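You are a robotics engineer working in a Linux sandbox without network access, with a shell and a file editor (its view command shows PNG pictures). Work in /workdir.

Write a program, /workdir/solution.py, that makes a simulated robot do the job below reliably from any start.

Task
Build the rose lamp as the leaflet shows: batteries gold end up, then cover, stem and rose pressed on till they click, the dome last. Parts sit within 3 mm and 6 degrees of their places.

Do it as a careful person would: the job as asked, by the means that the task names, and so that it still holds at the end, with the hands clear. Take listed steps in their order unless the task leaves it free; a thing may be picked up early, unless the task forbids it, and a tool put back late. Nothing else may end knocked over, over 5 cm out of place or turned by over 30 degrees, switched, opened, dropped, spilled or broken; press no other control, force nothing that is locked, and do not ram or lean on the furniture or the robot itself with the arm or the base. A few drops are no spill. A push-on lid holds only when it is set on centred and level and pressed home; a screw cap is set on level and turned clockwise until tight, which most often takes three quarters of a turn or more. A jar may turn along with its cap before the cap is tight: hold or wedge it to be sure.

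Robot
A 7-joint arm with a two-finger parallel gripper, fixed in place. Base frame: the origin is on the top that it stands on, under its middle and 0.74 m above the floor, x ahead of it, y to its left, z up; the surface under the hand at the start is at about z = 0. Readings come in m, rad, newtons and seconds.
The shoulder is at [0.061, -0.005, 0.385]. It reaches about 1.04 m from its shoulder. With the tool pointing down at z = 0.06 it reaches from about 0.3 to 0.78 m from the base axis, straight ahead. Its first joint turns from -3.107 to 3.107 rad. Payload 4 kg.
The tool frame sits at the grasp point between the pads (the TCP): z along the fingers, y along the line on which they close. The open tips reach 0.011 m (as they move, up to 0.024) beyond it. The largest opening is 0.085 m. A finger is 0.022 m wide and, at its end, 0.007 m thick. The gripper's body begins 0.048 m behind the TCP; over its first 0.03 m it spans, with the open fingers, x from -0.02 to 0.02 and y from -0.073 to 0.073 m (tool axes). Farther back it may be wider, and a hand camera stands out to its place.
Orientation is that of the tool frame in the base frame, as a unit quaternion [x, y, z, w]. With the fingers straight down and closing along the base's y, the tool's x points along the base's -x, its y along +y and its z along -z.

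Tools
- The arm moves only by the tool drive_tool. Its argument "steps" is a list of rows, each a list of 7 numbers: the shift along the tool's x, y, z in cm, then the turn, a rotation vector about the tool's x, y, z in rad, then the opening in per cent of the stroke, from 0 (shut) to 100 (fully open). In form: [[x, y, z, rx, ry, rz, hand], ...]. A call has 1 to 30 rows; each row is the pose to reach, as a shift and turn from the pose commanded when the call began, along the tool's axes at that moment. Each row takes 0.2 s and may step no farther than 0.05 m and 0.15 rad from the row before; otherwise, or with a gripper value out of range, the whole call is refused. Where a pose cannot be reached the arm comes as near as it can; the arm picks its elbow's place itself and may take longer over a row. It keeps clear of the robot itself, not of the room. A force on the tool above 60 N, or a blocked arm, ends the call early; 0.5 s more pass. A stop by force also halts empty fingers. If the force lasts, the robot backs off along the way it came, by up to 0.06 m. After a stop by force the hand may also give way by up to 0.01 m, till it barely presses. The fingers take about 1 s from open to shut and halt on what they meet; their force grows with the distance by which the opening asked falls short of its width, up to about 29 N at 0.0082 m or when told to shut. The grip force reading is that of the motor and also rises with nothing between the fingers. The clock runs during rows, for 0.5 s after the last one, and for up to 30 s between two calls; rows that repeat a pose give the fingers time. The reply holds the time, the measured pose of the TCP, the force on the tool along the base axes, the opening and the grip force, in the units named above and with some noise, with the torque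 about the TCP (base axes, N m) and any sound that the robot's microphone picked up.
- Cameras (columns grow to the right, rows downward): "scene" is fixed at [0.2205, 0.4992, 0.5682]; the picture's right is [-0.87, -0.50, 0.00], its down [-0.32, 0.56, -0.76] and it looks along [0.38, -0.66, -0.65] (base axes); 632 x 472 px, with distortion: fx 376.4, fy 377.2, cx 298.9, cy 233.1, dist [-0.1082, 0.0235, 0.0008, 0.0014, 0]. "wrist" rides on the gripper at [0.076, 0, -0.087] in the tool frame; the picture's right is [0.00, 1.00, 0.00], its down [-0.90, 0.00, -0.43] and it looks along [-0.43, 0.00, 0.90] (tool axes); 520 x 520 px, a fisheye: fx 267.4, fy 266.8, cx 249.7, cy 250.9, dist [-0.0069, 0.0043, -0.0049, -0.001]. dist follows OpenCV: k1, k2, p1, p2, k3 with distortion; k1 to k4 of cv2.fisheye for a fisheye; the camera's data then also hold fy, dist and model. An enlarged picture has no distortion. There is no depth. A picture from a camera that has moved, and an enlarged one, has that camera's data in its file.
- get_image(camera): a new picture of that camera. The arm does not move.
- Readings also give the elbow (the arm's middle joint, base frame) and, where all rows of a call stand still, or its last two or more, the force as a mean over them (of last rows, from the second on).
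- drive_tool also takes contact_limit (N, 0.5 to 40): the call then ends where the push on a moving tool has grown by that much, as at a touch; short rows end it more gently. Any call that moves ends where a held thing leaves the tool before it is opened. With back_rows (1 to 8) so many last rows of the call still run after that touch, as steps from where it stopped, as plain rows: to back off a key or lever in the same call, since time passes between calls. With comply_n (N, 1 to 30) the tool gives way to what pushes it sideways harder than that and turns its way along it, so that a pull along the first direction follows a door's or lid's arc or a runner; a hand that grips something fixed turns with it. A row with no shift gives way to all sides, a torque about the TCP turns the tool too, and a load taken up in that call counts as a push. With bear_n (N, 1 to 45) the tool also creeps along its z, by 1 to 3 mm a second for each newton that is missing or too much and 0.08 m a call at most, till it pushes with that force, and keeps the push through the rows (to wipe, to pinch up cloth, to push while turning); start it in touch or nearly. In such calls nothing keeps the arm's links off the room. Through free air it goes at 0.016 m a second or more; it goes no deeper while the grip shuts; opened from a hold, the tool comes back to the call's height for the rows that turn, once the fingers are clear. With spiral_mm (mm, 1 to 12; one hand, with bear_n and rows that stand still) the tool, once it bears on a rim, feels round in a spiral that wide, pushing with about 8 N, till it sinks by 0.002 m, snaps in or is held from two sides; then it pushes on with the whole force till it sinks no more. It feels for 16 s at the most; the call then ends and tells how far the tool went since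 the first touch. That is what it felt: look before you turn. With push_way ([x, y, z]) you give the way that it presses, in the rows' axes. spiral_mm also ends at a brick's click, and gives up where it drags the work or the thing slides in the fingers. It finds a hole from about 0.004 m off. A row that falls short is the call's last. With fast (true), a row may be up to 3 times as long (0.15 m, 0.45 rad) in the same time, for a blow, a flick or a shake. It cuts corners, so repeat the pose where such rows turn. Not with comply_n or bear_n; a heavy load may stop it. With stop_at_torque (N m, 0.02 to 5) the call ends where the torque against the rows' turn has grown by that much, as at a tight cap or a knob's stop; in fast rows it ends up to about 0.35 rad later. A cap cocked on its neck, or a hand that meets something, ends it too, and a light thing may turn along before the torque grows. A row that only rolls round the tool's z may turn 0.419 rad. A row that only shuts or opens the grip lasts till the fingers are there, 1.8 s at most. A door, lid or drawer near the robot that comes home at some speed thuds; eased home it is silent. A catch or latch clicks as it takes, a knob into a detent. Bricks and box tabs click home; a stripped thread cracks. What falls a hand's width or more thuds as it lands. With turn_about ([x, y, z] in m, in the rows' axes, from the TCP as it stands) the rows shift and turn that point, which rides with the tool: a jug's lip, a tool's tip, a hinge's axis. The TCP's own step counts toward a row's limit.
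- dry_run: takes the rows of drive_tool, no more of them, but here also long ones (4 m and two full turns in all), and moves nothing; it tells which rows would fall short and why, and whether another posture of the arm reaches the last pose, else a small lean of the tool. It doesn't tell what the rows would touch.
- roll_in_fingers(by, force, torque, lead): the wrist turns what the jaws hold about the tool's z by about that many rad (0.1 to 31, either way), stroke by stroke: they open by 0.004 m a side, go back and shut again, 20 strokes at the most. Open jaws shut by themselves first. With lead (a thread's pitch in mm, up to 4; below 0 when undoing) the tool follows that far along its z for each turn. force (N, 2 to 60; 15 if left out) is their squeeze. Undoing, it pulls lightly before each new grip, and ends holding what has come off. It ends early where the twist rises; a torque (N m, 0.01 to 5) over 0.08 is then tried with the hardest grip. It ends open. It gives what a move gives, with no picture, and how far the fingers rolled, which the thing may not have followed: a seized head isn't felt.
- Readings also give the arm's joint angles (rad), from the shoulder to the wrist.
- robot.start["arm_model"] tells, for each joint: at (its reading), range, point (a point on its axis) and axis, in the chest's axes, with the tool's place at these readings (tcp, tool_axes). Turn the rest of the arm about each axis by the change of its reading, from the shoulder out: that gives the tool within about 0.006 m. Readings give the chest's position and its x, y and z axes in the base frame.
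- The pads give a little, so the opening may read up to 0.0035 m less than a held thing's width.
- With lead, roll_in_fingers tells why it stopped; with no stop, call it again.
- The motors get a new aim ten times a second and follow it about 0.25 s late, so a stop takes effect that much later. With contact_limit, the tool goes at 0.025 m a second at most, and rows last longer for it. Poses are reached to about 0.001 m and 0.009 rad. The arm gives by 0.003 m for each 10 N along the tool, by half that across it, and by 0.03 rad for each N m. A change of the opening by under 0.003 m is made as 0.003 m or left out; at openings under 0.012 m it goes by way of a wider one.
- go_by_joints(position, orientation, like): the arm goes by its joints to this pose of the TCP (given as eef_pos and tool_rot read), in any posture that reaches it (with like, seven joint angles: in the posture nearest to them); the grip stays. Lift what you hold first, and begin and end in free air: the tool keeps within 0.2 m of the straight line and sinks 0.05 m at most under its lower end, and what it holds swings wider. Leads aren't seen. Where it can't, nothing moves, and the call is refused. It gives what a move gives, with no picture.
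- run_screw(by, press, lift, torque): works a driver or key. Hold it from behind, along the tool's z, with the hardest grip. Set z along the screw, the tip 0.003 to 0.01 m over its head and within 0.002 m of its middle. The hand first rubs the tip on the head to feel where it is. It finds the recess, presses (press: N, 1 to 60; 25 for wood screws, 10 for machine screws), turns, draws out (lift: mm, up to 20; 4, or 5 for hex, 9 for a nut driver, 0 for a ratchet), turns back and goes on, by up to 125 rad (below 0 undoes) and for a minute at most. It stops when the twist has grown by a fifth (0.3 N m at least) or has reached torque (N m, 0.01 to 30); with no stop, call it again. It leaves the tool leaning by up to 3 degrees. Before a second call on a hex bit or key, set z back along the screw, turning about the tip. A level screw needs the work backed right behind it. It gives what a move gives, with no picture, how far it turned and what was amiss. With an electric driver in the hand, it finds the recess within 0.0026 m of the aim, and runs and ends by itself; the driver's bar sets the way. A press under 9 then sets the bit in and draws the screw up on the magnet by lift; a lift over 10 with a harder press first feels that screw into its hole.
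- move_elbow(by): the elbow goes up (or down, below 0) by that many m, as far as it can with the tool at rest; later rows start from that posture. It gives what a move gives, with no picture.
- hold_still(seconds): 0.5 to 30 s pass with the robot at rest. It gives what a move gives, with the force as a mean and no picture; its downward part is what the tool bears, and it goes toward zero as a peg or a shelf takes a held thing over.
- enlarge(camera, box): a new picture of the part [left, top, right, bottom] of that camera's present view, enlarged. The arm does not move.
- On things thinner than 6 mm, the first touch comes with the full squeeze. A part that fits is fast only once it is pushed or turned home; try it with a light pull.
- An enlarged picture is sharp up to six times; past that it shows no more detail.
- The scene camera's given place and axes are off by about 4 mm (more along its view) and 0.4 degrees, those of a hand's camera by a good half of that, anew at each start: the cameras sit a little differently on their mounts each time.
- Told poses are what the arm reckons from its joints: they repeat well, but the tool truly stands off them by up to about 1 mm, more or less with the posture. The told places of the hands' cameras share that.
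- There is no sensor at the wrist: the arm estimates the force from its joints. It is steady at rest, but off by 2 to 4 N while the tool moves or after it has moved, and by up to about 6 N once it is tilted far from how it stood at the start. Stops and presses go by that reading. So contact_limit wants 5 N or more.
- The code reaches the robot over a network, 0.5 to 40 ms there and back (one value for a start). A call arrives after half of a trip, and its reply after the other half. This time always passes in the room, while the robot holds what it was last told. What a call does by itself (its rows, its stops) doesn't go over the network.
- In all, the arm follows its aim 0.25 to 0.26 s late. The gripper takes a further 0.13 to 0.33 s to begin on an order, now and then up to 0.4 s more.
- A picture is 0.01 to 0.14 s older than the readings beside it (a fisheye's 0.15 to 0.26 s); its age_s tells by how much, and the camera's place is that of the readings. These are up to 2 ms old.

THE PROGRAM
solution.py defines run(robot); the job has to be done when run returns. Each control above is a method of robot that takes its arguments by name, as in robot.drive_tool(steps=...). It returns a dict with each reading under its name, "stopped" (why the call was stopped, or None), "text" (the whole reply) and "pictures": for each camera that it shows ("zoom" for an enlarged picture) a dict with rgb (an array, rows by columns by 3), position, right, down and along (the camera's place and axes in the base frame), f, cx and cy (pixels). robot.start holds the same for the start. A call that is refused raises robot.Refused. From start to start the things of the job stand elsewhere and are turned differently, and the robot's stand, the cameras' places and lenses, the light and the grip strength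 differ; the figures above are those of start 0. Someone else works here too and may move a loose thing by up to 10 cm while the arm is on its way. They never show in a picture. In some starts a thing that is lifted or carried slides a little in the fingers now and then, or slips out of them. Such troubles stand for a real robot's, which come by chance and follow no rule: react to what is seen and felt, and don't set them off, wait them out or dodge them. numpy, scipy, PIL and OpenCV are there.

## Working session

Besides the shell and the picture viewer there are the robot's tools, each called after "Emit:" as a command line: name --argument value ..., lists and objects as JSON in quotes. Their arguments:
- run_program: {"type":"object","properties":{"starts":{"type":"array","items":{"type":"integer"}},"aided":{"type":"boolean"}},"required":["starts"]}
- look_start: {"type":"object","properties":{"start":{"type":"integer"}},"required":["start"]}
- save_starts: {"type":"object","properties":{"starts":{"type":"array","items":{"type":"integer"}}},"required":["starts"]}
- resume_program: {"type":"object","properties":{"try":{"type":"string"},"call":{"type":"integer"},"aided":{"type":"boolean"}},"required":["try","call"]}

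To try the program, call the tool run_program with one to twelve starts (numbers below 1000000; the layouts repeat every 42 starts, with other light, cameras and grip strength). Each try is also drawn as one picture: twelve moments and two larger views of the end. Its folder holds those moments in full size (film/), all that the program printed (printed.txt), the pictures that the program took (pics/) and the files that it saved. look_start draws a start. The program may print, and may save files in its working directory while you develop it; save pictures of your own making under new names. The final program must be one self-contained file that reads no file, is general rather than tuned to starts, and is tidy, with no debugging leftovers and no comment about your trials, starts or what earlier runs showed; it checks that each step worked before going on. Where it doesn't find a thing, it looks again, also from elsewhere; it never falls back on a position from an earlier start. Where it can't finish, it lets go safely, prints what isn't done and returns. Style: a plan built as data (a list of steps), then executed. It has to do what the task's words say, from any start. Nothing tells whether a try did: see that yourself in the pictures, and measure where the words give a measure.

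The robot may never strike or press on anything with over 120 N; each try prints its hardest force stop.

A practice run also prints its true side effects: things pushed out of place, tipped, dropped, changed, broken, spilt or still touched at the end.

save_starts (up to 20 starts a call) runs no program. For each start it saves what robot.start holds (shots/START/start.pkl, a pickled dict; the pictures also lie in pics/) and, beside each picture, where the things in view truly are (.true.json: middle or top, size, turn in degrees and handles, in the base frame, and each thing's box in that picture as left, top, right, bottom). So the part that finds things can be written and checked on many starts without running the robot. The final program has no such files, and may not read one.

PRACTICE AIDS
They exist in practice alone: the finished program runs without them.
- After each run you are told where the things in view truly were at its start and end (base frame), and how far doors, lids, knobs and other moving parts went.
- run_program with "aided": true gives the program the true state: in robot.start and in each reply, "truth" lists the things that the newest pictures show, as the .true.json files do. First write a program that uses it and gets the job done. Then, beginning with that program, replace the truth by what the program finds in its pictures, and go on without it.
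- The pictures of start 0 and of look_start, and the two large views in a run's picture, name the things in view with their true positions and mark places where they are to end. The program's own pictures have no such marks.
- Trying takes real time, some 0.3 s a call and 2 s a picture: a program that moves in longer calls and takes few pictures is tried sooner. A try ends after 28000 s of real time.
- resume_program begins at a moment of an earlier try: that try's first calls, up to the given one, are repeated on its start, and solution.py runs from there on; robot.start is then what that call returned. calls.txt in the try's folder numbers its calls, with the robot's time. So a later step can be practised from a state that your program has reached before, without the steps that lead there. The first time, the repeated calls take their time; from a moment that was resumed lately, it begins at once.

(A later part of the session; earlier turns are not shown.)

```bash
cd /workdir; sed -n 1640,2133p solution.py
```

```text
        count = 4 if thing.name == "base" else 2 + min(thing.misses, 2)
        for tries_left in (2, 1, 0):
            aimed = thing.centre
            thing.views = views = self.close_views(thing, aimed, thing.radius + 0.015, count)
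            likeness = self.locate(thing, views) if views else 0.0
            if likeness < 0.25:
                break
            if np.linalg.norm(thing.centre - aimed) > 0.012:
                continue
            if mount is not None:
                mount[:] = 0
                self.calibrated = self.refit(thing, views, 0.016, mount) > 0.5
                if tries_left and not self.calibrated:
                    continue
            if thing.name == "base":
                self.room.set_base(Pose(thing.pose.p, before.R))
                if fresh or mount is not None or np.linalg.norm(thing.pose.p - before.p) > 0.003:
                    self.turn_base(views)
            if self.refit(thing, views, mount=mount) < 0.12 or likeness < 0.35:
                break
            if thing.name == "stem" and thing.lies:
                self.turn_stem(thing, views)
            return True
        self.room.things.remove(thing)
        return False

    def is_there(self, thing, view):
        """Whether a close picture shows a thing where it is thought to be, as far as it can tell."""
        search = self.search([view], thing)
        score, found = search.polish(thing)
        near = np.linalg.norm(found.middle - thing.middle) < 0.005
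        return search.agreement(thing, view) is None or (score > 0.25 and near)

    def find_missing(self, views):
        """Adds the parts that the pictures show and the room lacks, and looks closely at the doubtful ones."""
        room, search, doubtful = self.room, self.search(views), []
        for name in KIT:
            for score, thing in search.candidates(name) if room.missing(name) else []:
                apart = all(Solids(other.solids()).gap(thing.middle[None])[0] > 0.004
                            for other in room.things if other.seat is None and other is not room.held)
                if score > 0.28 and apart and room.missing(name):
                    room.things.append(thing)
                    search.accept(thing)
                    if score < 0.45 or name == "base" or thing.toppled or len(views) == 1:
                        doubtful.append(thing)
        for thing in doubtful:
            self.measure(thing)

    def take_stock(self):
        """Checks that the board and every part are where they were, and looks for whatever isn't."""
        room = self.room
        views = [] if room.leaflet else self.find_fixtures()
        resting = [thing for thing in room.things if thing.seat is None and thing is not room.held]
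        if resting:
            views = self.overviews(spread([room.board.p] + [thing.centre for thing in resting], 0.2))
            self.place_board(views)
        for thing in resting:
            search = self.search(views, thing)
            if max((search.agreement(thing, view) or 0 for view in views), default=0) < 0.3:
                self.measure(thing)
        corners = room.board.at([[x * BOARD[0], y * BOARD[1], 0] for x, y in ((1, 1), (1, -1), (-1, -1), (-1, 1))])
        for spots in (corners, None, room.table_spots(0.25), None, room.table_spots(0.15)):
            if not any(map(room.missing, KIT)):
                break
            views = [*views, *self.overviews([] if spots is None else spots)][-16:]
            self.find_missing([self.eye.scene()] if spots is None else views)
        self.searches += any(map(room.missing, KIT))


# ---------------------------------------------------------------- the job

# gates:  the heights above its seat at which the part's foot passes into something narrow
# forces: the pushes (N) that are tried in turn to bring it home
# play:   how far the part may hang from where it is seen to be in the fingers
Step = namedtuple("Step", "title part seat gates forces clicks play", defaults=[0.004])

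PLAN = [
    *[Step("put battery %d in, gold end up" % k, "battery", Pose(well + 0.006 * UP), (0.034,), (7,), False)
      for k, well in enumerate(WELLS, 1)],
    Step("press the cover on", "cover", Pose(FELT * UP), (0.023, 0.006), (16, 20, 24), True),
    Step("press the stem on", "stem", Pose(0.060 * UP), (0.011,), (14, 18, 22), True),
    *[Step("push leaf %d into its slot" % k, "leaf", Pose(slot + 0.022 * UP), (0.012,), (9, 12), False)
      for k, slot in enumerate(SLOTS, 1)],
    Step("press the rose on", "rose", Pose(0.093 * UP), (0.011,), (14, 18, 22), True),
    Step("set the dome over it all", "dome", Pose(0.027 * UP), (0.108, 0.007), (5,), False, 0.011),
]
TRIES = 4  # after so many misses, a part is moved elsewhere and taken anew


class Builder:
    """Carries out the steps of the plan."""

    def __init__(self, robot):
        self.scout = Scout(robot)
        self.arm, self.eye, self.room = self.scout.arm, self.scout.eye, self.scout.room
        self.first_hold = None  # the held part's pose in the tool's axes, as it was picked up

    def seat(self, step):
        if self.room.base is None:
            raise Trouble("the base is not to be found")
        return self.room.base.pose @ step.seat

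    def fetch(self, step):
        """Picks up a part for a step. Where it can't be got at, picks up what is in the way or draws the part out."""
        room, seat = self.room, self.seat(step)

        def effort(thing):
            away = np.linalg.norm((thing.centre - seat.p)[:2])
            if away < 0.07:
                return away
            move = Planner(room, thing).move(thing.pose, seat)
            return 1 + move.cost if move else np.inf

        if not room.loose(step.part):
            raise Trouble("no %s is to be found" % step.part)
        thing = min(room.loose(step.part), key=effort)
        near = [other for other in room.things if other.seat is None and other is not thing
                and np.linalg.norm(other.centre - thing.centre) < other.radius + thing.radius + 0.03]
        if not all(self.scout.measure(other) for other in [other for other in near if not other.views] + [thing]):
            raise Trouble("a part is no longer where it was")
        for slack in (0.0, 0.0015, 0.003) if thing.misses < TRIES or thing.name == "dome" else ():
            move = Planner(room, thing, slack=slack).next_move(None if thing.toppled else seat)
            if move:
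                return self.pick(thing, move)
            for other in near:
                if other.name not in ("base", "leaf") and Planner(room, thing, other, slack).next_move(seat):
                    move = Planner(room, other, slack=slack).next_move(None)
                    if move:
                        return self.pick(other, move)
        thing.misses = 0
        way = thing.name != "dome" and Planner(room, thing).drag()
        if not way:
            raise Trouble("the %s can't be got at" % step.part)
        self.drag(thing, *way)

    def drag(self, thing, start, end):
        """Draws a part along with the shut fingertips on top of it."""
        arm, shift = self.arm, end.p - start.p
        self.room.drags.append(shift)
        self.scout.travel(start.raised(HOP))
        arm.grip(0.0)
        arm.feel(start.raised(-0.01), 5, 0.001)
        arm.bear(6, [arm.pose] * 20)
        arm.bear(6, line(arm.pose, arm.pose.moved(shift), 0.004))
        thing.pose, thing.views = thing.pose.moved(shift), []
        self.back_off()

    def is_clear(self, tool, gap):
        """Whether the hand, with its load or else with narrowed fingers, has this much room at a pose."""
        room = self.room
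        return room.clearance(Solids(room.solids()), tool, self.arm.opening if room.held else NARROW, room.load()) > gap

    def pick(self, thing, move):
        """Takes a last look at a part from just above it, grips it, checks the grip and lifts it."""
        arm, room, scout = self.arm, self.room, self.scout
        hold = move.stance.tool.inv() @ thing.pose
        thing.misses += 1
        over = [move.stance.tool.raised(HOP + more) for more in (0.0, 0.02, 0.04)]
        scout.travel(next((pose for pose in over if self.is_clear(pose, 0.004)), over[-1]))
        arm.grip(move.stance.opening)
        view = self.eye.zoom(thing.centre, thing.radius + 0.015)
        if not scout.is_there(thing, view):
            raise Trouble("the %s is no longer where it was" % thing.name)
        scout.refit(thing, thing.views + [view], 0.003)
        tool = thing.pose @ hold.inv()
        arm.settle(tool.raised(HOP - 0.01))
        arm.feel(tool, 7, 0.002)
        if arm.pose.p[2] > tool.p[2] + 0.002:
            raise Trouble("the fingers met something beside the %s" % thing.name)
        tips = tool.at([[side * PAD, 0, tip_reach(move.grasp.width)] for side in (-1, 1)])
        if tips[:, 2].min() < thing.floor + 0.001:  # a flat part: the tips have to slide on what it lies on
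            arm.feel(tool.raised(-0.005), 5, 0.0005)
            swing_out = tip_reach(move.grasp.width) - tip_reach(move.stance.opening)
            arm.go(arm.pose.raised(-swing_out * tool.axis[2] - 0.0003))
        miss = arm.pose.inv() @ tool
        width = arm.grip(0.0)
        if not max(0.001, move.grasp.width - 0.005) < width < move.grasp.width + 0.004:
            arm.grip(move.stance.opening)
            raise Trouble("the fingers did not shut on the %s" % thing.name)
        hold = Pose(miss.p * [1, 0, 1], rot_y(turn_of(miss.R)[1])) @ hold
        if thing.name == "leaf" and thing.pose.p[2] < BOARD_TOP - 0.01 < thing.floor:
            room.slots.append(room.board.inv() @ thing.pose)
        room.held, room.grasp = thing, Grasp(hold.inv(), move.grasp.width, 0.0)
        self.first_hold, thing.misses, arm.clicked = hold, 0, False
        arm.follow(room.ascent(arm.pose, arm.pose.p[2] + HOP, 0.005)[1:])

    def check_hold(self):
        """Looks how the part sits in the fingers, where it may have slid or turned."""
        room, tool = self.room, self.arm.pose
        thing = room.held
        held = tool @ room.grasp.tool.inv()
        view = self.eye.zoom(held.at([0, 0, min(thing.length / 2, 0.025)]), min(thing.radius, 0.055) + 0.012)
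        pads = tool @ Pose([0, 0, tip_reach(room.grasp.width) - 0.008])
        turns = 0.05 * np.arange(-12, 13) if thing.name == "dome" else (0.0, 0.2, -0.2, 0.45, -0.45)
        changes = [*product((0.0, 0.006, 0.012), turns)] if room.grasp.width > 0.005 else []  # an edge shows neither
        if thing.name == "rose":  # it may also ride up between the pads
            changes.append((-0.004, 0.0))
        starts = [pads @ Pose([0, 0, 0], rot_y(turn)) @ pads.inv() @ held.raised(-slide) for slide, turn in changes]
        doubts = [0.25 if turn else 0.15 for _, turn in changes]
        leeway = [0.001, 0.0003, 0.001, 0.005, 0.02, 0.005]
        poses, shares = zip(*[fit_outline(thing.kind.shape, start, [view], leeway, pads, 0.004, room.screens(thing))
                              for start in [tool @ self.first_hold] + starts])
        thing.pose = poses[np.argmax(np.subtract(shares, [0.0] + doubts))]
        room.grasp = room.grasp._replace(tool=thing.pose.inv() @ tool)

    def note_slide(self, slide):
        """Takes in that the held part hangs so much lower than was thought."""
        arm, room = self.arm, self.room
        self.first_hold = arm.pose.inv() @ (arm.pose @ room.grasp.tool.inv()).raised(-slide)
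        room.grasp = room.grasp._replace(tool=self.first_hold.inv())

    def sound(self, tool, aside, depth):
        """Touches the held leaf down beside a slot to feel how far it has slid in the fingers.
        Gives the tool's pose with the leaf in the slot."""
        arm, beside = self.arm, tool.moved(0.004 * aside)
        arm.go(beside.raised(arm.pose.p[2] - tool.p[2]))
        slide = arm.pose.p[2] - tool.p[2] - depth if arm.feel(beside.raised(depth - 0.004), 6, 0.001) else 0.0
        self.note_slide(slide)
        arm.go(beside.raised(slide + depth + 0.005))
        return tool.raised(slide)

    def tool_for(self, target, near):
        """The tool pose, close to a given one, that brings the held part to a target."""
        hold = self.room.grasp.tool.inv()
        if self.room.held.name == "leaf":
            R = max(target.R @ turns_about_z(2) @ hold.R.T, key=lambda axes: np.sum(axes * near.R))
        else:
            R = swing((near @ hold).axis, target.axis) @ near.R
        return Pose(target.p - R @ hold.p, R)

    def line_up(self, step, tool):
        """Looks at the base and the held part together. Gives the tool's pose with the part in its seat."""
        room, scout = self.room, self.scout
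        before = room.base.pose
        self.check_hold()
        share = scout.refit(room.base, [scout.masked(self.eye.zoom(before.at(FELT * UP), 0.07))], 0.004)
        if share < 0.22 or np.linalg.norm(room.base.pose.p - before.p) > 0.004:
            room.set_base(before)
            room.base.views = []
            raise Trouble("the base is no longer where it was")
        # Seen from low down, a shift along the line of sight can't be told from a change of height.
        sight = unit(before.p - self.arm.pose.at(CAMERA.p)) * [1, 1, 0]
        room.set_base(room.base.pose.moved(-sight * (sight @ (room.base.pose.p - before.p))))
        goal = self.tool_for(self.seat(step), tool)
        if np.linalg.norm(goal.p - tool.p) > step.play + 0.001 or angle_between(goal.axis, tool.axis) > 0.08:
            raise Trouble("the %s has slid in the fingers" % step.part)
        return goal

    def hover(self, step, tool, gate):
        """Brings the held part's foot to just above a gate. Gives the tool's pose with the part in its seat."""
        arm = self.arm
        if arm.feel(tool.raised(gate + 0.004), 7, 0.002):
            early = arm.pose.p[2] - tool.p[2] - gate
            if early < 0.016:
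                self.note_slide(early)
            raise Trouble("the %s touched down early" % step.part)
        tool = self.line_up(step, tool)
        arm.settle(tool.raised(gate + 0.003))
        return tool

    def tap_in(self, tool, across, depth):
        """Finds a slot by touching down step by step across it. A leaf that is held by its edges would only
        swivel if it were slid about."""
        arm = self.arm
        for k in sorted(range(-5, 6), key=abs):
            aside = tool.moved(0.0007 * k * across)
            arm.settle(aside.raised(depth + 0.003))
            arm.feel(aside.raised(-0.001), 5, 0.0006)
            if arm.pose.p[2] < tool.p[2] + depth - 0.0035:
                return
            arm.go(aside.raised(depth + 0.003))
        raise Trouble("the leaf's tab does not find the slot")

    def insert(self, step, stance):
        """Lowers the held part into its seat and pushes it home."""
        arm = self.arm
        self.scout.travel(stance.tool.raised(step.gates[0] + 0.02))
        tool = self.line_up(step, stance.tool)
        if step.part == "leaf":
            tool = self.sound(tool, self.room.base.pose.R @ unit(step.seat.p * [1, 1, 0]), step.gates[0])
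        for gate in step.gates:
            tool = self.hover(step, tool, gate)
        entered = tool.p[2] + np.clip(step.gates[-1] - 0.0035, 0.0025, 0.012)
        arm.clicked = False
        if step.part == "leaf" and self.room.grasp.width > 0.005:
            self.tap_in(tool, self.seat(step).R[:, 0], step.gates[-1])
        else:
            arm.feel(tool.raised(-0.001), 9, 0.001)
        for force in step.forces:
            if not arm.clicked and arm.pose.p[2] > entered:
                arm.bear(step.forces[0], spiral_mm=4)
            if not arm.clicked:
                arm.bear(force)
            if not step.clicks and arm.pose.p[2] < tool.p[2] + 0.001:
                break
        if arm.clicked:  # the catch takes a little short of home
            arm.bear(step.forces[0])
        if not arm.clicked and arm.pose.p[2] > max(entered, tool.p[2] + step.play):
            self.room.base.views = []
            raise Trouble("the %s does not go in" % step.part)
        if step.part == "stem" and not arm.clicked and arm.pose.p[2] < tool.p[2] + 0.002:
            self.room.held.misses = TRIES
            raise Trouble("the stem goes in without a click, so it may be upside down")
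        if step.part == "rose" and not arm.clicked and self.room.held.misses < TRIES:
            raise Trouble("the rose has not clicked, so it might fall if it were let go")

    def release(self, opening):
        arm, room = self.arm, self.room
        room.held.pose = arm.pose @ room.grasp.tool.inv()
        room.held.misses = 0
        room.held = room.grasp = None
        arm.grip(opening)
        self.back_off()

    def back_off(self):
        """Goes straight up from the work and narrows the empty fingers."""
        for height in (HOP, 0.02, 0.02):
            if not self.is_clear(self.arm.pose, 0.012):
                self.scout.rise(height)
        if self.room.held is None:
            self.arm.asked = NARROW

    def put_down(self, move):
        """Puts the held part on the table or, if it is a leaf, back into the board."""
        arm, thing = self.arm, self.room.held
        floor = BOARD_TOP * self.room.may_rest(move.end.p, BOARD_TOP)
        self.scout.travel(move.stance.tool.raised(HOP))
        self.check_hold()
        tool = self.tool_for(move.end, move.stance.tool)
        if floor:
            across, depth = move.end.R[:, 0], thing.kind.sockets[floor] / 1000
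            self.tap_in(self.sound(tool, across, depth), across, depth)
        else:
            arm.settle(tool.raised(0.02))
            arm.feel(tool.raised(-0.002), 5, 0.0007)
        self.release(move.stance.opening)
        thing.pose, thing.floor, thing.views = move.end, floor, []

    def set_down(self):
        """Lowers the held part onto whatever is under it and lets go of it there."""
        arm = self.arm
        self.room.held.views = []
        arm.feel(arm.pose.raised(-arm.pose.p[2]), 5, 0.002)
        self.release(arm.opening + 0.01)

    def place_for(self, seat):
        """The best move for the held part, or None."""
        moves = (Planner(self.room, self.room.held, slack=slack).next_move(seat) for slack in (0.002, 0.005))
        return next(filter(None, moves), None)

    def put_aside(self):
        """Carries the held part, as high over all else as the arm can, to a free place on the table."""
        arm, move = self.arm, self.place_for(None)
        if move is None:
            return self.set_down()
        for over in map(move.stance.tool.raised, (0.16, 0.12, 0.08)):
            path = self.room.route(arm.pose, over, arm.opening, over.p[2])
            if path:
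                self.scout.travel(over, path)
                break
        self.put_down(move)

    def press_down(self, step, thing):
        """Presses on a part's top with the shut fingers till it clicks."""
        arm = self.arm
        top = Grasp(Pose([0, 0, thing.length + tip_reach(0)], aim(0)), 0.0, 0.0)
        stance = Planner(self.room, thing).stance(top, self.seat(step))
        if stance:
            self.scout.travel(stance.tool.raised(0.025))
            arm.grip(0.0)
            arm.feel(stance.tool.raised(-0.002), 9, 0.001)
            for force in (*step.forces, 30):
                if not arm.clicked:
                    arm.bear(force)
            self.back_off()

    def inspect(self, step, thing, count=2):
        """Looks how a part sits. Gives how far it is beside its seat, how far above it, and its tilt."""
        room, scout = self.room, self.scout
        thing.pose = self.seat(step)
        point = thing.middle if thing.kind.sockets else thing.centre
        views = scout.close_views(thing, point, thing.radius + 0.015, count)
        if not views:
            raise Trouble("the %s can't be seen from anywhere" % thing.name)
        scout.refit(room.base, [self.eye.zoom(room.base.centre, 0.075)], 0.004)
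        seat = self.seat(step)
        leeway = [0.002, 0.002, 0.003, 0.04, 0.04, 0.04 if thing.name == "leaf" else 1e-4]
        starts = scout.dome_poses(thing, views) if thing.name == "dome" else [seat, seat.raised(step.gates[-1] / 2)]
        fits = [fit_outline(thing.kind.shape, start, views, leeway, start, 0.006, room.screens(thing))
                for start in starts]
        thing.pose, share = max(fits, key=lambda fit: fit[1] + 0.1 * (fit is fits[0]), default=(seat, 0.0))
        off = thing.centre - seat.at([0, 0, thing.length / 2])
        return (np.hypot(*off[:2]), off[2], angle_between(thing.pose.axis, UP)) if share > 0.18 else (np.inf,) * 3

    def deliver(self, step):
        """Takes the held part to its seat or, for a new grasp, to the table."""
        room = self.room
        thing = room.held
        if thing.toppled:  # it may swing in the fingers, so it is stood up first
            return self.put_aside()
        seat = self.seat(step) if thing.name == step.part else None
        thing.misses += 1
        move = self.place_for(seat if thing.misses <= TRIES else None)
        if move is None:
            self.set_down()
            raise Trouble("there was no good place for the %s as it was held" % thing.name)
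        if move.end is not seat:
            return self.put_down(move)
        self.insert(step, move.stance)
        thing.seat = step.seat
        self.release(move.stance.opening)

    def confirm(self, step, thing):
        """Makes sure that a part has clicked or, if it has no catch, sits within 3 mm and 6 degrees of its place."""
        arm = self.arm
        for count in (2, 4):
            beside, above, tilt = self.inspect(step, thing, count)
            if step.clicks and not arm.clicked and beside < 0.006 and tilt < rad(15):
                self.press_down(step, thing)
            if arm.clicked if step.clicks else np.hypot(beside, above) < 0.003 and tilt < rad(6):
                thing.pose = self.seat(step)
                return
        thing.seat, thing.floor, thing.views = None, max(thing.kind.sockets, default=0.0), []
        raise Trouble("the %s does not sit right" % thing.name)

    def recover(self, step):
        """After a mishap: finds out whether the hand still holds its part, and gets clear of the work.
        A part that was lost right over its seat is looked for there first."""
        arm, room, thing = self.arm, self.room, self.room.held
        arm.now = arm.robot.hold_still(seconds=1.0)
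        if thing and arm.opening < room.grasp.width / 2:
            room.held = room.grasp = None
            if thing.name == step.part and room.base and np.linalg.norm((thing.pose.p - self.seat(step).p)[:2]) < 0.01:
                thing.seat, thing.pose = step.seat, self.seat(step)
            else:
                room.things.remove(thing)
        self.back_off()

    def perform(self, step):
        """Works at one step, trying again after mishaps, till its part is seen or heard to be in place."""
        room = self.room
        room.dead_ends, room.drags, mishap = [], [], False
        for _ in range(20):
            if self.arm.knocks > 3:
                raise Trouble("something is in the arm's way")
            if self.scout.searches > 2:
                raise Trouble("searched in vain for: " + ", ".join(filter(room.missing, KIT)))
            try:
                if mishap:
                    self.recover(step)
                    mishap = False
                placed = [thing for thing in room.things if thing.seat is step.seat]
                if placed:
                    return self.confirm(step, placed[0])
                if room.base and not room.base.views:
                    if room.held and room.held.name == "dome":  # the base is hard to make out through the glass
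                        self.put_aside()
                    self.scout.measure(room.base)
                if room.held is None or room.base is None:
                    self.scout.take_stock()
                if room.held is None:
                    self.fetch(step)
                if room.held:
                    self.deliver(step)
            except (Trouble, self.arm.robot.Refused) as trouble:
                print("%s: %s" % (step.title, trouble))
                mishap = True
        raise Trouble("it failed too often")

    def let_go(self, step):
        """Gives up a step: puts down what is still held, on the free table or else right under the hand."""
        with suppress(Exception):
            self.recover(step)
            if self.room.held:
                self.put_aside()
        if self.room.held:
            self.set_down()


def run(robot):
    """Works through the plan and leaves the hand clear of the lamp."""
    builder, to_do = Builder(robot), list(PLAN)
    try:
        while to_do:
            builder.perform(to_do[0])
            print("Done:", to_do.pop(0).title)
    except Exception as trouble:  # whatever stops the job, the hand has to let go safely
        print("Stopped: %s. Not done: %s." % (trouble, "; ".join(step.title for step in to_do)))
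    try:
        if to_do:
            builder.let_go(to_do[0])
        builder.scout.rise(0.25 - builder.arm.pose.p[2])
    except (Trouble, robot.Refused) as trouble:
        print("The hand could not get clear: %s." % trouble)
```

Emit:
run_program --starts '[342,343,344,345,346,347,348,349,350,351,352,353]' --aided false

```text
start 342: the program ran to its end; ended at 1091 s after 644 calls; force stops 0; side effects: none; picture: runs/053_start342/film.png
truly, at the start (base frame, m): lamp base middle [0.383, 0.169, 0.02], turned -13.0 degrees; battery middle [0.505, 0.424, 0.025], turned 17.0 degrees; battery middle [0.653, 0.447, 0.025], turned 87.0 degrees; battery middle [0.812, 0.329, 0.025], turned -24.0 degrees; leaf pick middle [0.705, 0.276, 0.042], turned -135.0 degrees; leaf pick middle [0.662, 0.234, 0.042], turned -135.0 degrees; lamp dome middle [0.43, -0.076, 0.072], turned 127.0 degrees; battery cover middle [0.68, 0.152, 0.037], turned -135.0 degrees; light stem middle [0.581, 0.251, 0.029], turned -135.0 degrees; lamp rose middle [0.672, 0.329, 0.038], turned -148.0 degrees; rose lamp leaflet middle [0.773, 0.016, 0.133], turned -136.0 degrees; lamp parts board middle [0.641, 0.255, 0.009], turned -135.0 degrees
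truly, at the end (base frame, m): lamp base middle [0.383, 0.169, 0.02], turned -13.0 degrees; leaf pick middle [0.42, 0.161, 0.058], turned 167.0 degrees; leaf pick middle [0.346, 0.178, 0.058], turned 167.0 degrees; lamp dome middle [0.382, 0.17, 0.099], turned 169.0 degrees; battery cover middle [0.383, 0.169, 0.053], turned 146.0 degrees; lamp rose middle [0.383, 0.169, 0.113], turned -19.0 degrees; lamp parts board middle [0.641, 0.255, 0.009], turned -135.0 degrees; rose lamp leaflet middle [0.773, 0.016, 0.133], turned -136.0 degrees
Done: put battery 1 in, gold end up
Done: put battery 2 in, gold end up
Done: put battery 3 in, gold end up
Done: press the cover on
Done: press the stem on
Done: push leaf 1 into its slot
Done: push leaf 2 into its slot
Done: press the rose on
Done: set the dome over it all

start 343: the program ran to its end; ended at 1156 s after 649 calls; force stops 0; side effects: none; picture: runs/053_start343/film.png
truly, at the start (base frame, m): lamp base middle [0.216, 0.285, 0.02], turned 172.0 degrees; battery middle [0.166, 0.644, 0.025], turned 55.0 degrees; battery middle [0.232, 0.671, 0.025], turned 102.0 degrees; battery middle [0.313, 0.703, 0.025], turned 10.0 degrees; leaf pick middle [0.35, 0.605, 0.042], turned -90.0 degrees; leaf pick middle [0.35, 0.545, 0.042], turned -90.0 degrees; lamp dome middle [0.374, 0.213, 0.072], turned 90.0 degrees; battery cover middle [0.42, 0.5, 0.037], turned -90.0 degrees; light stem middle [0.421, 0.672, 0.006], turned 166.0 degrees; lamp rose middle [0.303, 0.497, 0.038], turned 4.0 degrees; rose lamp leaflet middle [0.579, 0.472, 0.133], turned -90.0 degrees
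truly, at the end (base frame, m): lamp base middle [0.216, 0.286, 0.02], turned 172.0 degrees; leaf pick middle [0.254, 0.28, 0.058], turned 172.0 degrees; leaf pick middle [0.178, 0.291, 0.058], turned -8.0 degrees; lamp dome middle [0.216, 0.286, 0.099], turned 115.0 degrees; battery cover middle [0.216, 0.286, 0.053], turned -161.0 degrees; light stem middle [0.216, 0.286, 0.082], turned 106.0 degrees; lamp rose middle [0.217, 0.286, 0.113], turned 20.0 degrees; lamp parts board middle [0.32, 0.545, 0.009], turned -90.0 degrees; rose lamp leaflet middle [0.579, 0.472, 0.133], turned -90.0 degrees
Done: put battery 1 in, gold end up
Done: put battery 2 in, gold end up
Done: put battery 3 in, gold end up
Done: press the cover on
Done: press the stem on
Done: push leaf 1 into its slot
Done: push leaf 2 into its slot
Done: press the rose on
Done: set the dome over it all

start 344: the program ran to its end; ended at 1049 s after 636 calls; force stops 0; side effects: none; picture: runs/053_start344/film.png
truly, at the start (base frame, m): lamp base middle [0.335, 0.173, 0.02], turned 4.0 degrees; battery middle [0.599, 0.414, 0.025], turned 151.0 degrees; battery middle [0.412, 0.43, 0.025], turned -96.0 degrees; battery middle [0.447, 0.352, 0.025], turned 88.0 degrees; leaf pick middle [0.64, 0.286, 0.042], turned -135.0 degrees; leaf pick middle [0.598, 0.244, 0.042], turned -135.0 degrees; lamp dome middle [0.401, -0.036, 0.072], turned -125.0 degrees; battery cover middle [0.615, 0.163, 0.037], turned -135.0 degrees; light stem middle [0.516, 0.262, 0.029], turned -135.0 degrees; lamp rose middle [0.574, 0.467, 0.02], turned -168.0 degrees; lamp parts board middle [0.576, 0.265, 0.009], turned -135.0 degrees; rose lamp leaflet middle [0.693, 0.007, 0.133],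 turned -135.0 degrees
truly, at the end (base frame, m): lamp base middle [0.334, 0.173, 0.02], turned 4.0 degrees; leaf pick middle [0.373, 0.176, 0.058], turned -177.0 degrees; leaf pick middle [0.296, 0.171, 0.058], turned 4.0 degrees; lamp dome middle [0.335, 0.174, 0.099], turned -115.0 degrees; battery cover middle [0.334, 0.173, 0.053], turned -147.0 degrees; lamp rose middle [0.335, 0.173, 0.113], turned 51.0 degrees; lamp parts board middle [0.576, 0.265, 0.009], turned -135.0 degrees; rose lamp leaflet middle [0.693, 0.007, 0.133], turned -135.0 degrees
Done: put battery 1 in, gold end up
Done: put battery 2 in, gold end up
Done: put battery 3 in, gold end up
Done: press the cover on
Done: press the stem on
Done: push leaf 1 into its slot
Done: push leaf 2 into its slot
Done: press the rose on
Done: set the dome over it all

start 345: the program ran to its end; ended at 1136 s after 670 calls; force stops 0; side effects: none; picture: runs/053_start345/film.png
truly, at the start (base frame, m): lamp base middle [0.485, 0.123, 0.02], turned 41.0 degrees; battery middle [0.557, 0.462, 0.025], turned 34.0 degrees; battery middle [0.631, 0.46, 0.025], turned 106.0 degrees; battery middle [0.518, 0.355, 0.025], turned -102.0 degrees; leaf pick middle [0.711, 0.286, 0.042], turned -135.0 degrees; leaf pick middle [0.668, 0.244, 0.042], turned -135.0 degrees; lamp dome middle [0.377, -0.034, 0.072], turned -155.0 degrees; battery cover middle [0.686, 0.162, 0.037], turned -135.0 degrees; light stem middle [0.723, 0.395, 0.006], turned 96.0 degrees; lamp rose middle [0.772, 0.324, 0.02], turned -48.0 degrees; rose lamp leaflet middle [0.763, 0.007, 0.133], turned -135.0 degrees
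truly, at the end (base frame, m): lamp base middle [0.485, 0.123, 0.02], turned 41.0 degrees; leaf pick middle [0.514, 0.149, 0.058], turned 41.0 degrees; leaf pick middle [0.456, 0.098, 0.058], turned 42.0 degrees; lamp dome middle [0.486, 0.123, 0.099], turned -120.0 degrees; battery cover middle [0.485, 0.123, 0.053], turned 139.0 degrees; lamp rose middle [0.485, 0.123, 0.113], turned 177.0 degrees; lamp parts board middle [0.647, 0.265, 0.009], turned -135.0 degrees; rose lamp leaflet middle [0.763, 0.007, 0.133], turned -135.0 degrees
Done: put battery 1 in, gold end up
Done: put battery 2 in, gold end up
Done: put battery 3 in, gold end up
Done: press the cover on
Done: press the stem on
Done: push leaf 1 into its slot
Done: push leaf 2 into its slot
Done: press the rose on
Done: set the dome over it all

start 346: the program ran to its end; ended at 1154 s after 653 calls; force stops 0; side effects: none; picture: runs/053_start346/film.png
truly, at the start (base frame, m): lamp base middle [0.378, -0.044, 0.02], turned -19.0 degrees; battery middle [0.785, -0.035, 0.025], turned 120.0 degrees; battery middle [0.686, 0.046, 0.025], turned 3.0 degrees; battery middle [0.595, -0.06, 0.029], turned -180.0 degrees; leaf pick middle [0.705, -0.2, 0.042], turned -180.0 degrees; leaf pick middle [0.645, -0.2, 0.042], turned -180.0 degrees; lamp dome middle [0.311, -0.212, 0.072], turned -167.0 degrees; battery cover middle [0.6, -0.27, 0.037], turned -180.0 degrees; light stem middle [0.777, -0.255, 0.006], turned -153.0 degrees; lamp rose middle [0.801, -0.111, 0.02], turned 173.0 degrees; rose lamp leaflet middle [0.558, -0.427, 0.133], turned 180.0 degrees; lamp parts board middle [0.645, -0.17, 0.009], turned -180.0 degrees
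truly, at the end (base frame, m): lamp base middle [0.378, -0.043, 0.02], turned -19.0 degrees; leaf pick middle [0.342, -0.031, 0.058], turned 161.0 degrees; leaf pick middle [0.415, -0.056, 0.058], turned 161.0 degrees; lamp dome middle [0.378, -0.042, 0.099], turned -131.0 degrees; battery cover middle [0.378, -0.043, 0.053], turned -104.0 degrees; lamp rose middle [0.379, -0.044, 0.113], turned 13.0 degrees; lamp parts board middle [0.645, -0.17, 0.009], turned -180.0 degrees; rose lamp leaflet middle [0.558, -0.427, 0.133], turned 180.0 degrees
Done: put battery 1 in, gold end up
Done: put battery 2 in, gold end up
Done: put battery 3 in, gold end up
Done: press the cover on
Done: press the stem on
Done: push leaf 1 into its slot
Done: push leaf 2 into its slot
Done: press the rose on
Done: set the dome over it all

start 347: the program ran to its end; ended at 1112 s after 683 calls; force stops 0; side effects: none; picture: runs/053_start347/film.png
truly, at the start (base frame, m): lamp base middle [0.277, 0.111, 0.02], turned 92.0 degrees; battery middle [0.443, 0.493, 0.025], turned -120.0 degrees; battery middle [0.58, 0.362, 0.025], turned 137.0 degrees; battery middle [0.428, 0.272, 0.029], turned -135.0 degrees; leaf pick middle [0.605, 0.251, 0.042], turned -135.0 degrees; leaf pick middle [0.562, 0.208, 0.042], turned -135.0 degrees; lamp dome middle [0.315, -0.113, 0.072], turned -24.0 degrees; battery cover middle [0.58, 0.127, 0.037], turned -135.0 degrees; light stem middle [0.481, 0.226, 0.029], turned -135.0 degrees; lamp rose middle [0.659, 0.204, 0.038], turned -140.0 degrees; rose lamp leaflet middle [0.657, -0.028, 0.133], turned -135.0 degrees
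truly, at the end (base frame, m): lamp base middle [0.367, 0.085, 0.02], turned 93.0 degrees; leaf pick middle [0.365, 0.123, 0.058], turned -86.0 degrees; leaf pick middle [0.37, 0.046, 0.058], turned -87.0 degrees; lamp dome middle [0.367, 0.085, 0.099], turned -1.0 degrees; battery cover middle [0.367, 0.085, 0.053], turned -149.0 degrees; lamp rose middle [0.368, 0.085, 0.113], turned 133.0 degrees; lamp parts board middle [0.541, 0.23, 0.009], turned -135.0 degrees; rose lamp leaflet middle [0.657, -0.028, 0.133], turned -135.0 degrees
Done: put battery 1 in, gold end up
Done: put battery 2 in, gold end up
Done: put battery 3 in, gold end up
Done: press the cover on
Done: press the stem on
Done: push leaf 1 into its slot
Done: push leaf 2 into its slot
Done: press the rose on
Done: set the dome over it all

start 348: the program ran to its end; ended at 1161 s after 678 calls; force stops 0; side effects: none; picture: runs/053_start348/film.png
truly, at the start (base frame, m): lamp base middle [0.44, 0.153, 0.02], turned -51.0 degrees; battery middle [0.698, 0.409, 0.025], turned 100.0 degrees; battery middle [0.493, 0.427, 0.025], turned -116.0 degrees; battery middle [0.534, 0.307, 0.029], turned -135.0 degrees; leaf pick middle [0.711, 0.286, 0.042], turned -135.0 degrees; leaf pick middle [0.668, 0.244, 0.042], turned -135.0 degrees; lamp dome middle [0.424, -0.095, 0.072], turned 170.0 degrees; battery cover middle [0.686, 0.162, 0.037], turned -135.0 degrees; light stem middle [0.791, 0.31, 0.006], turned -46.0 degrees; lamp rose middle [0.677, 0.348, 0.038], turned -131.0 degrees; rose lamp leaflet middle [0.763, 0.007, 0.133], turned -135.0 degrees; lamp parts board middle [0.647, 0.265, 0.009], turned -135.0 degrees
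truly, at the end (base frame, m): lamp base middle [0.44, 0.153, 0.02], turned -51.0 degrees; leaf pick middle [0.464, 0.123, 0.058], turned 128.0 degrees; leaf pick middle [0.416, 0.183, 0.058], turned 129.0 degrees; lamp dome middle [0.441, 0.154, 0.099], turned -158.0 degrees; battery cover middle [0.44, 0.153, 0.053], turned -33.0 degrees; light stem middle [0.44, 0.153, 0.082], turned 64.0 degrees; lamp rose middle [0.441, 0.153, 0.113], turned 93.0 degrees; lamp parts board middle [0.647, 0.265, 0.009], turned -135.0 degrees; rose lamp leaflet middle [0.763, 0.007, 0.133], turned -135.0 degrees
Done: put battery 1 in, gold end up
Done: put battery 2 in, gold end up
Done: put battery 3 in, gold end up
Done: press the cover on
Done: press the stem on
Done: push leaf 1 into its slot
Done: push leaf 2 into its slot
Done: press the rose on
Done: set the dome over it all

start 349: the program ran to its end; ended at 1197 s after 677 calls; force stops 0; side effects: none; picture: runs/053_start349/film.png
truly, at the start (base frame, m): lamp base middle [0.338, 0.059, 0.02], turned -156.0 degrees; battery middle [0.669, 0.299, 0.025], turned -135.0 degrees; battery middle [0.459, 0.419, 0.025], turned 14.0 degrees; battery middle [0.499, 0.201, 0.029], turned -135.0 degrees; leaf pick middle [0.675, 0.18, 0.042], turned -135.0 degrees; leaf pick middle [0.633, 0.138, 0.042], turned -135.0 degrees; lamp dome middle [0.356, -0.173, 0.072], turned 156.0 degrees; battery cover middle [0.651, 0.056, 0.037], turned -135.0 degrees; light stem middle [0.628, 0.356, 0.006], turned 62.0 degrees; lamp rose middle [0.702, 0.237, 0.02], turned 144.0 degrees; lamp parts board middle [0.612, 0.159, 0.009], turned -135.0 degrees; rose lamp leaflet middle [0.716, -0.112, 0.133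], turned -136.0 degrees
truly, at the end (base frame, m): lamp base middle [0.338, 0.059, 0.02], turned -156.0 degrees; leaf pick middle [0.303, 0.043, 0.058], turned 23.0 degrees; leaf pick middle [0.373, 0.074, 0.058], turned -156.0 degrees; lamp dome middle [0.338, 0.058, 0.099], turned -168.0 degrees; battery cover middle [0.338, 0.059, 0.053], turned 155.0 degrees; light stem middle [0.338, 0.059, 0.082], turned 9.0 degrees; lamp rose middle [0.338, 0.059, 0.113], turned -77.0 degrees; lamp parts board middle [0.611, 0.159, 0.009], turned -135.0 degrees; rose lamp leaflet middle [0.716, -0.112, 0.133], turned -136.0 degrees
Done: put battery 1 in, gold end up
Done: put battery 2 in, gold end up
Done: put battery 3 in, gold end up
Done: press the cover on
Done: press the stem on
Done: push leaf 1 into its slot
Done: push leaf 2 into its slot
Done: press the rose on
Done: set the dome over it all

start 350: the program ran to its end; ended at 1108 s after 664 calls; force stops 0; side effects: none; picture: runs/053_start350/film.png
truly, at the start (base frame, m): lamp base middle [0.4, 0.112, 0.02], turned -115.0 degrees; battery middle [0.626, 0.383, 0.025], turned 151.0 degrees; battery middle [0.455, 0.403, 0.025], turned 61.0 degrees; battery middle [0.465, 0.303, 0.025], turned 118.0 degrees; leaf pick middle [0.675, 0.251, 0.042], turned -135.0 degrees; leaf pick middle [0.633, 0.209, 0.042], turned -135.0 degrees; lamp dome middle [0.411, -0.105, 0.072], turned -55.0 degrees; battery cover middle [0.651, 0.127, 0.037], turned -135.0 degrees; light stem middle [0.552, 0.226, 0.029], turned -135.0 degrees; lamp rose middle [0.692, 0.369, 0.02], turned -114.0 degrees
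truly, at the end (base frame, m): lamp base middle [0.4, 0.113, 0.02], turned -115.0 degrees; leaf pick middle [0.416, 0.147, 0.058], turned 65.0 degrees; leaf pick middle [0.384, 0.078, 0.058], turned -115.0 degrees; lamp dome middle [0.4, 0.114, 0.099], turned -16.0 degrees; battery cover middle [0.4, 0.113, 0.053], turned -57.0 degrees; light stem middle [0.4, 0.113, 0.082], turned -149.0 degrees; lamp rose middle [0.4, 0.113, 0.113], turned 91.0 degrees; lamp parts board middle [0.612, 0.23, 0.009], turned -135.0 degrees; rose lamp leaflet middle [0.728, -0.028, 0.133], turned -135.0 degrees
put battery 1 in, gold end up: the part slipped out of the fingers
Done: put battery 1 in, gold end up
Done: put battery 2 in, gold end up
Done: put battery 3 in, gold end up
Done: press the cover on
Done: press the stem on
Done: push leaf 1 into its slot
Done: push leaf 2 into its slot
Done: press the rose on
Done: set the dome over it all

start 351: the program ran to its end; ended at 1284 s after 735 calls; force stops 0; side effects: none; picture: runs/053_start351/film.png
truly, at the start (base frame, m): lamp base middle [0.409, 0.171, 0.02], turned -146.0 degrees; battery middle [0.468, 0.548, 0.025], turned 163.0 degrees; battery middle [0.478, 0.459, 0.025], turned -164.0 degrees; battery middle [0.705, 0.42, 0.025], turned -168.0 degrees; leaf pick middle [0.675, 0.322, 0.042], turned -135.0 degrees; leaf pick middle [0.633, 0.279, 0.042], turned -135.0 degrees; lamp dome middle [0.399, -0.03, 0.072], turned 131.0 degrees; battery cover middle [0.651, 0.198, 0.037], turned -135.0 degrees; light stem middle [0.732, 0.363, 0.006], turned -75.0 degrees; lamp rose middle [0.518, 0.392, 0.038], turned -47.0 degrees; lamp parts board middle [0.612, 0.301, 0.009], turned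 -135.0 degrees
truly, at the end (base frame, m): lamp base middle [0.411, 0.172, 0.02], turned -148.0 degrees; leaf pick middle [0.379, 0.152, 0.058], turned 34.0 degrees; leaf pick middle [0.444, 0.192, 0.058], turned 33.0 degrees; lamp dome middle [0.411, 0.173, 0.099], turned 164.0 degrees; battery cover middle [0.411, 0.172, 0.053], turned -47.0 degrees; light stem middle [0.411, 0.172, 0.082], turned 79.0 degrees; lamp rose middle [0.411, 0.172, 0.113], turned -122.0 degrees; lamp parts board middle [0.612, 0.301, 0.009], turned -135.0 degrees; rose lamp leaflet middle [0.742, 0.059, 0.133], turned -134.0 degrees
Done: put battery 1 in, gold end up
Done: put battery 2 in, gold end up
Done: put battery 3 in, gold end up
Done: press the cover on
Done: press the stem on
Done: push leaf 1 into its slot
Done: push leaf 2 into its slot
Done: press the rose on
Done: set the dome over it all

start 352: the program ran to its end; ended at 1230 s after 744 calls; force stops 0; side effects: none; picture: runs/053_start352/film.png
truly, at the start (base frame, m): lamp base middle [0.424, 0.159, 0.02], turned -44.0 degrees; battery middle [0.542, 0.515, 0.025], turned 81.0 degrees; battery middle [0.594, 0.502, 0.025], turned 129.0 degrees; battery middle [0.667, 0.428, 0.025], turned -18.0 degrees; leaf pick middle [0.64, 0.357, 0.042], turned -135.0 degrees; leaf pick middle [0.598, 0.315, 0.042], turned -135.0 degrees; lamp dome middle [0.319, 0.033, 0.072], turned 40.0 degrees; battery cover middle [0.615, 0.233, 0.037], turned -135.0 degrees; light stem middle [0.516, 0.332, 0.029], turned -135.0 degrees; lamp rose middle [0.722, 0.389, 0.02], turned 0.0 degrees; lamp parts board middle [0.576, 0.336, 0.009], turned -135.0 degrees; rose lamp leaflet middle [0.705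, 0.092, 0.133], turned -134.0 degrees
truly, at the end (base frame, m): lamp base middle [0.424, 0.159, 0.02], turned -44.0 degrees; leaf pick middle [0.452, 0.132, 0.058], turned 136.0 degrees; leaf pick middle [0.396, 0.185, 0.058], turned 136.0 degrees; lamp dome middle [0.425, 0.159, 0.099], turned 62.0 degrees; battery cover middle [0.424, 0.159, 0.053], turned -68.0 degrees; light stem middle [0.425, 0.159, 0.082], turned -144.0 degrees; lamp rose middle [0.426, 0.159, 0.113], turned 113.0 degrees; rose lamp leaflet middle [0.705, 0.092, 0.133], turned -134.0 degrees; lamp parts board middle [0.576, 0.336, 0.009], turned -135.0 degrees
Done: put battery 1 in, gold end up
Done: put battery 2 in, gold end up
put battery 3 in, gold end up: a part is no longer where it was
Done: put battery 3 in, gold end up
press the cover on: the cover has slid in the fingers
Done: press the cover on
Done: press the stem on
Done: push leaf 1 into its slot
Done: push leaf 2 into its slot
Done: press the rose on
Done: set the dome over it all

start 353: the program ran to its end; ended at 1880 s after 1266 calls; force stops 0; side effects: none; picture: runs/053_start353/film.png
truly, at the start (base frame, m): lamp base middle [0.237, 0.337, 0.02], turned 71.0 degrees; battery middle [-0.075, 0.579, 0.025], turned 114.0 degrees; battery middle [0.066, 0.558, 0.025], turned 118.0 degrees; battery middle [0.337, 0.687, 0.025], turned 158.0 degrees; leaf pick middle [0.25, 0.605, 0.042], turned -90.0 degrees; leaf pick middle [0.25, 0.545, 0.042], turned -90.0 degrees; lamp dome middle [0.263, 0.13, 0.072], turned -120.0 degrees; battery cover middle [0.32, 0.5, 0.037], turned -90.0 degrees; light stem middle [0.293, 0.683, 0.006], turned 84.0 degrees; lamp rose middle [0.201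, 0.663, 0.02], turned -107.0 degrees; rose lamp leaflet middle [0.484, 0.46, 0.133], turned -89.0 degrees; lamp parts board middle [0.22, 0.545, 0.009], turned -90.0 degrees
truly, at the end (base frame, m): lamp base middle [0.237, 0.337, 0.02], turned 71.0 degrees; leaf pick middle [0.25, 0.374, 0.058], turned 71.0 degrees; leaf pick middle [0.225, 0.301, 0.058], turned 70.0 degrees; lamp dome middle [0.391, 0.172, 0.052], turned -73.0 degrees; battery cover middle [0.237, 0.337, 0.053], turned -51.0 degrees; lamp rose middle [0.238, 0.338, 0.113], turned -108.0 degrees; rose lamp leaflet middle [0.484, 0.46, 0.133], turned -89.0 degrees
Done: put battery 1 in, gold end up
put battery 2 in, gold end up: the battery has slid in the fingers
Done: put battery 2 in, gold end up
Done: put battery 3 in, gold end up
Done: press the cover on
Done: press the stem on
Done: push leaf 1 into its slot
Done: push leaf 2 into its slot
Done: press the rose on
set the dome over it all: the part slipped out of the fingers
set the dome over it all: the part slipped out of the fingers
set the dome over it all: the dome can't be got at
set the dome over it all: the dome can't be got at
set the dome over it all: the dome can't be got at
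set the dome over it all: the dome can't be got at
set the dome over it all: the dome can't be got at
set the dome over it all: the dome can't be got at
set the dome over it all: the dome can't be got at
set the dome over it all: the dome can't be got at
set the dome over it all: the dome can't be got at
set the dome over it all: the dome can't be got at
set the dome over it all: the dome can't be got at
set the dome over it all: the dome can't be got at
set the dome over it all: the dome can't be got at
set the dome over it all: the dome can't be got at
set the dome over it all: the dome can't be got at
set the dome over it all: the dome can't be got at
set the dome over it all: the dome can't be got at
set the dome over it all: the dome can't be got at
Stopped: it failed too often. Not done: set the dome over it all.
```

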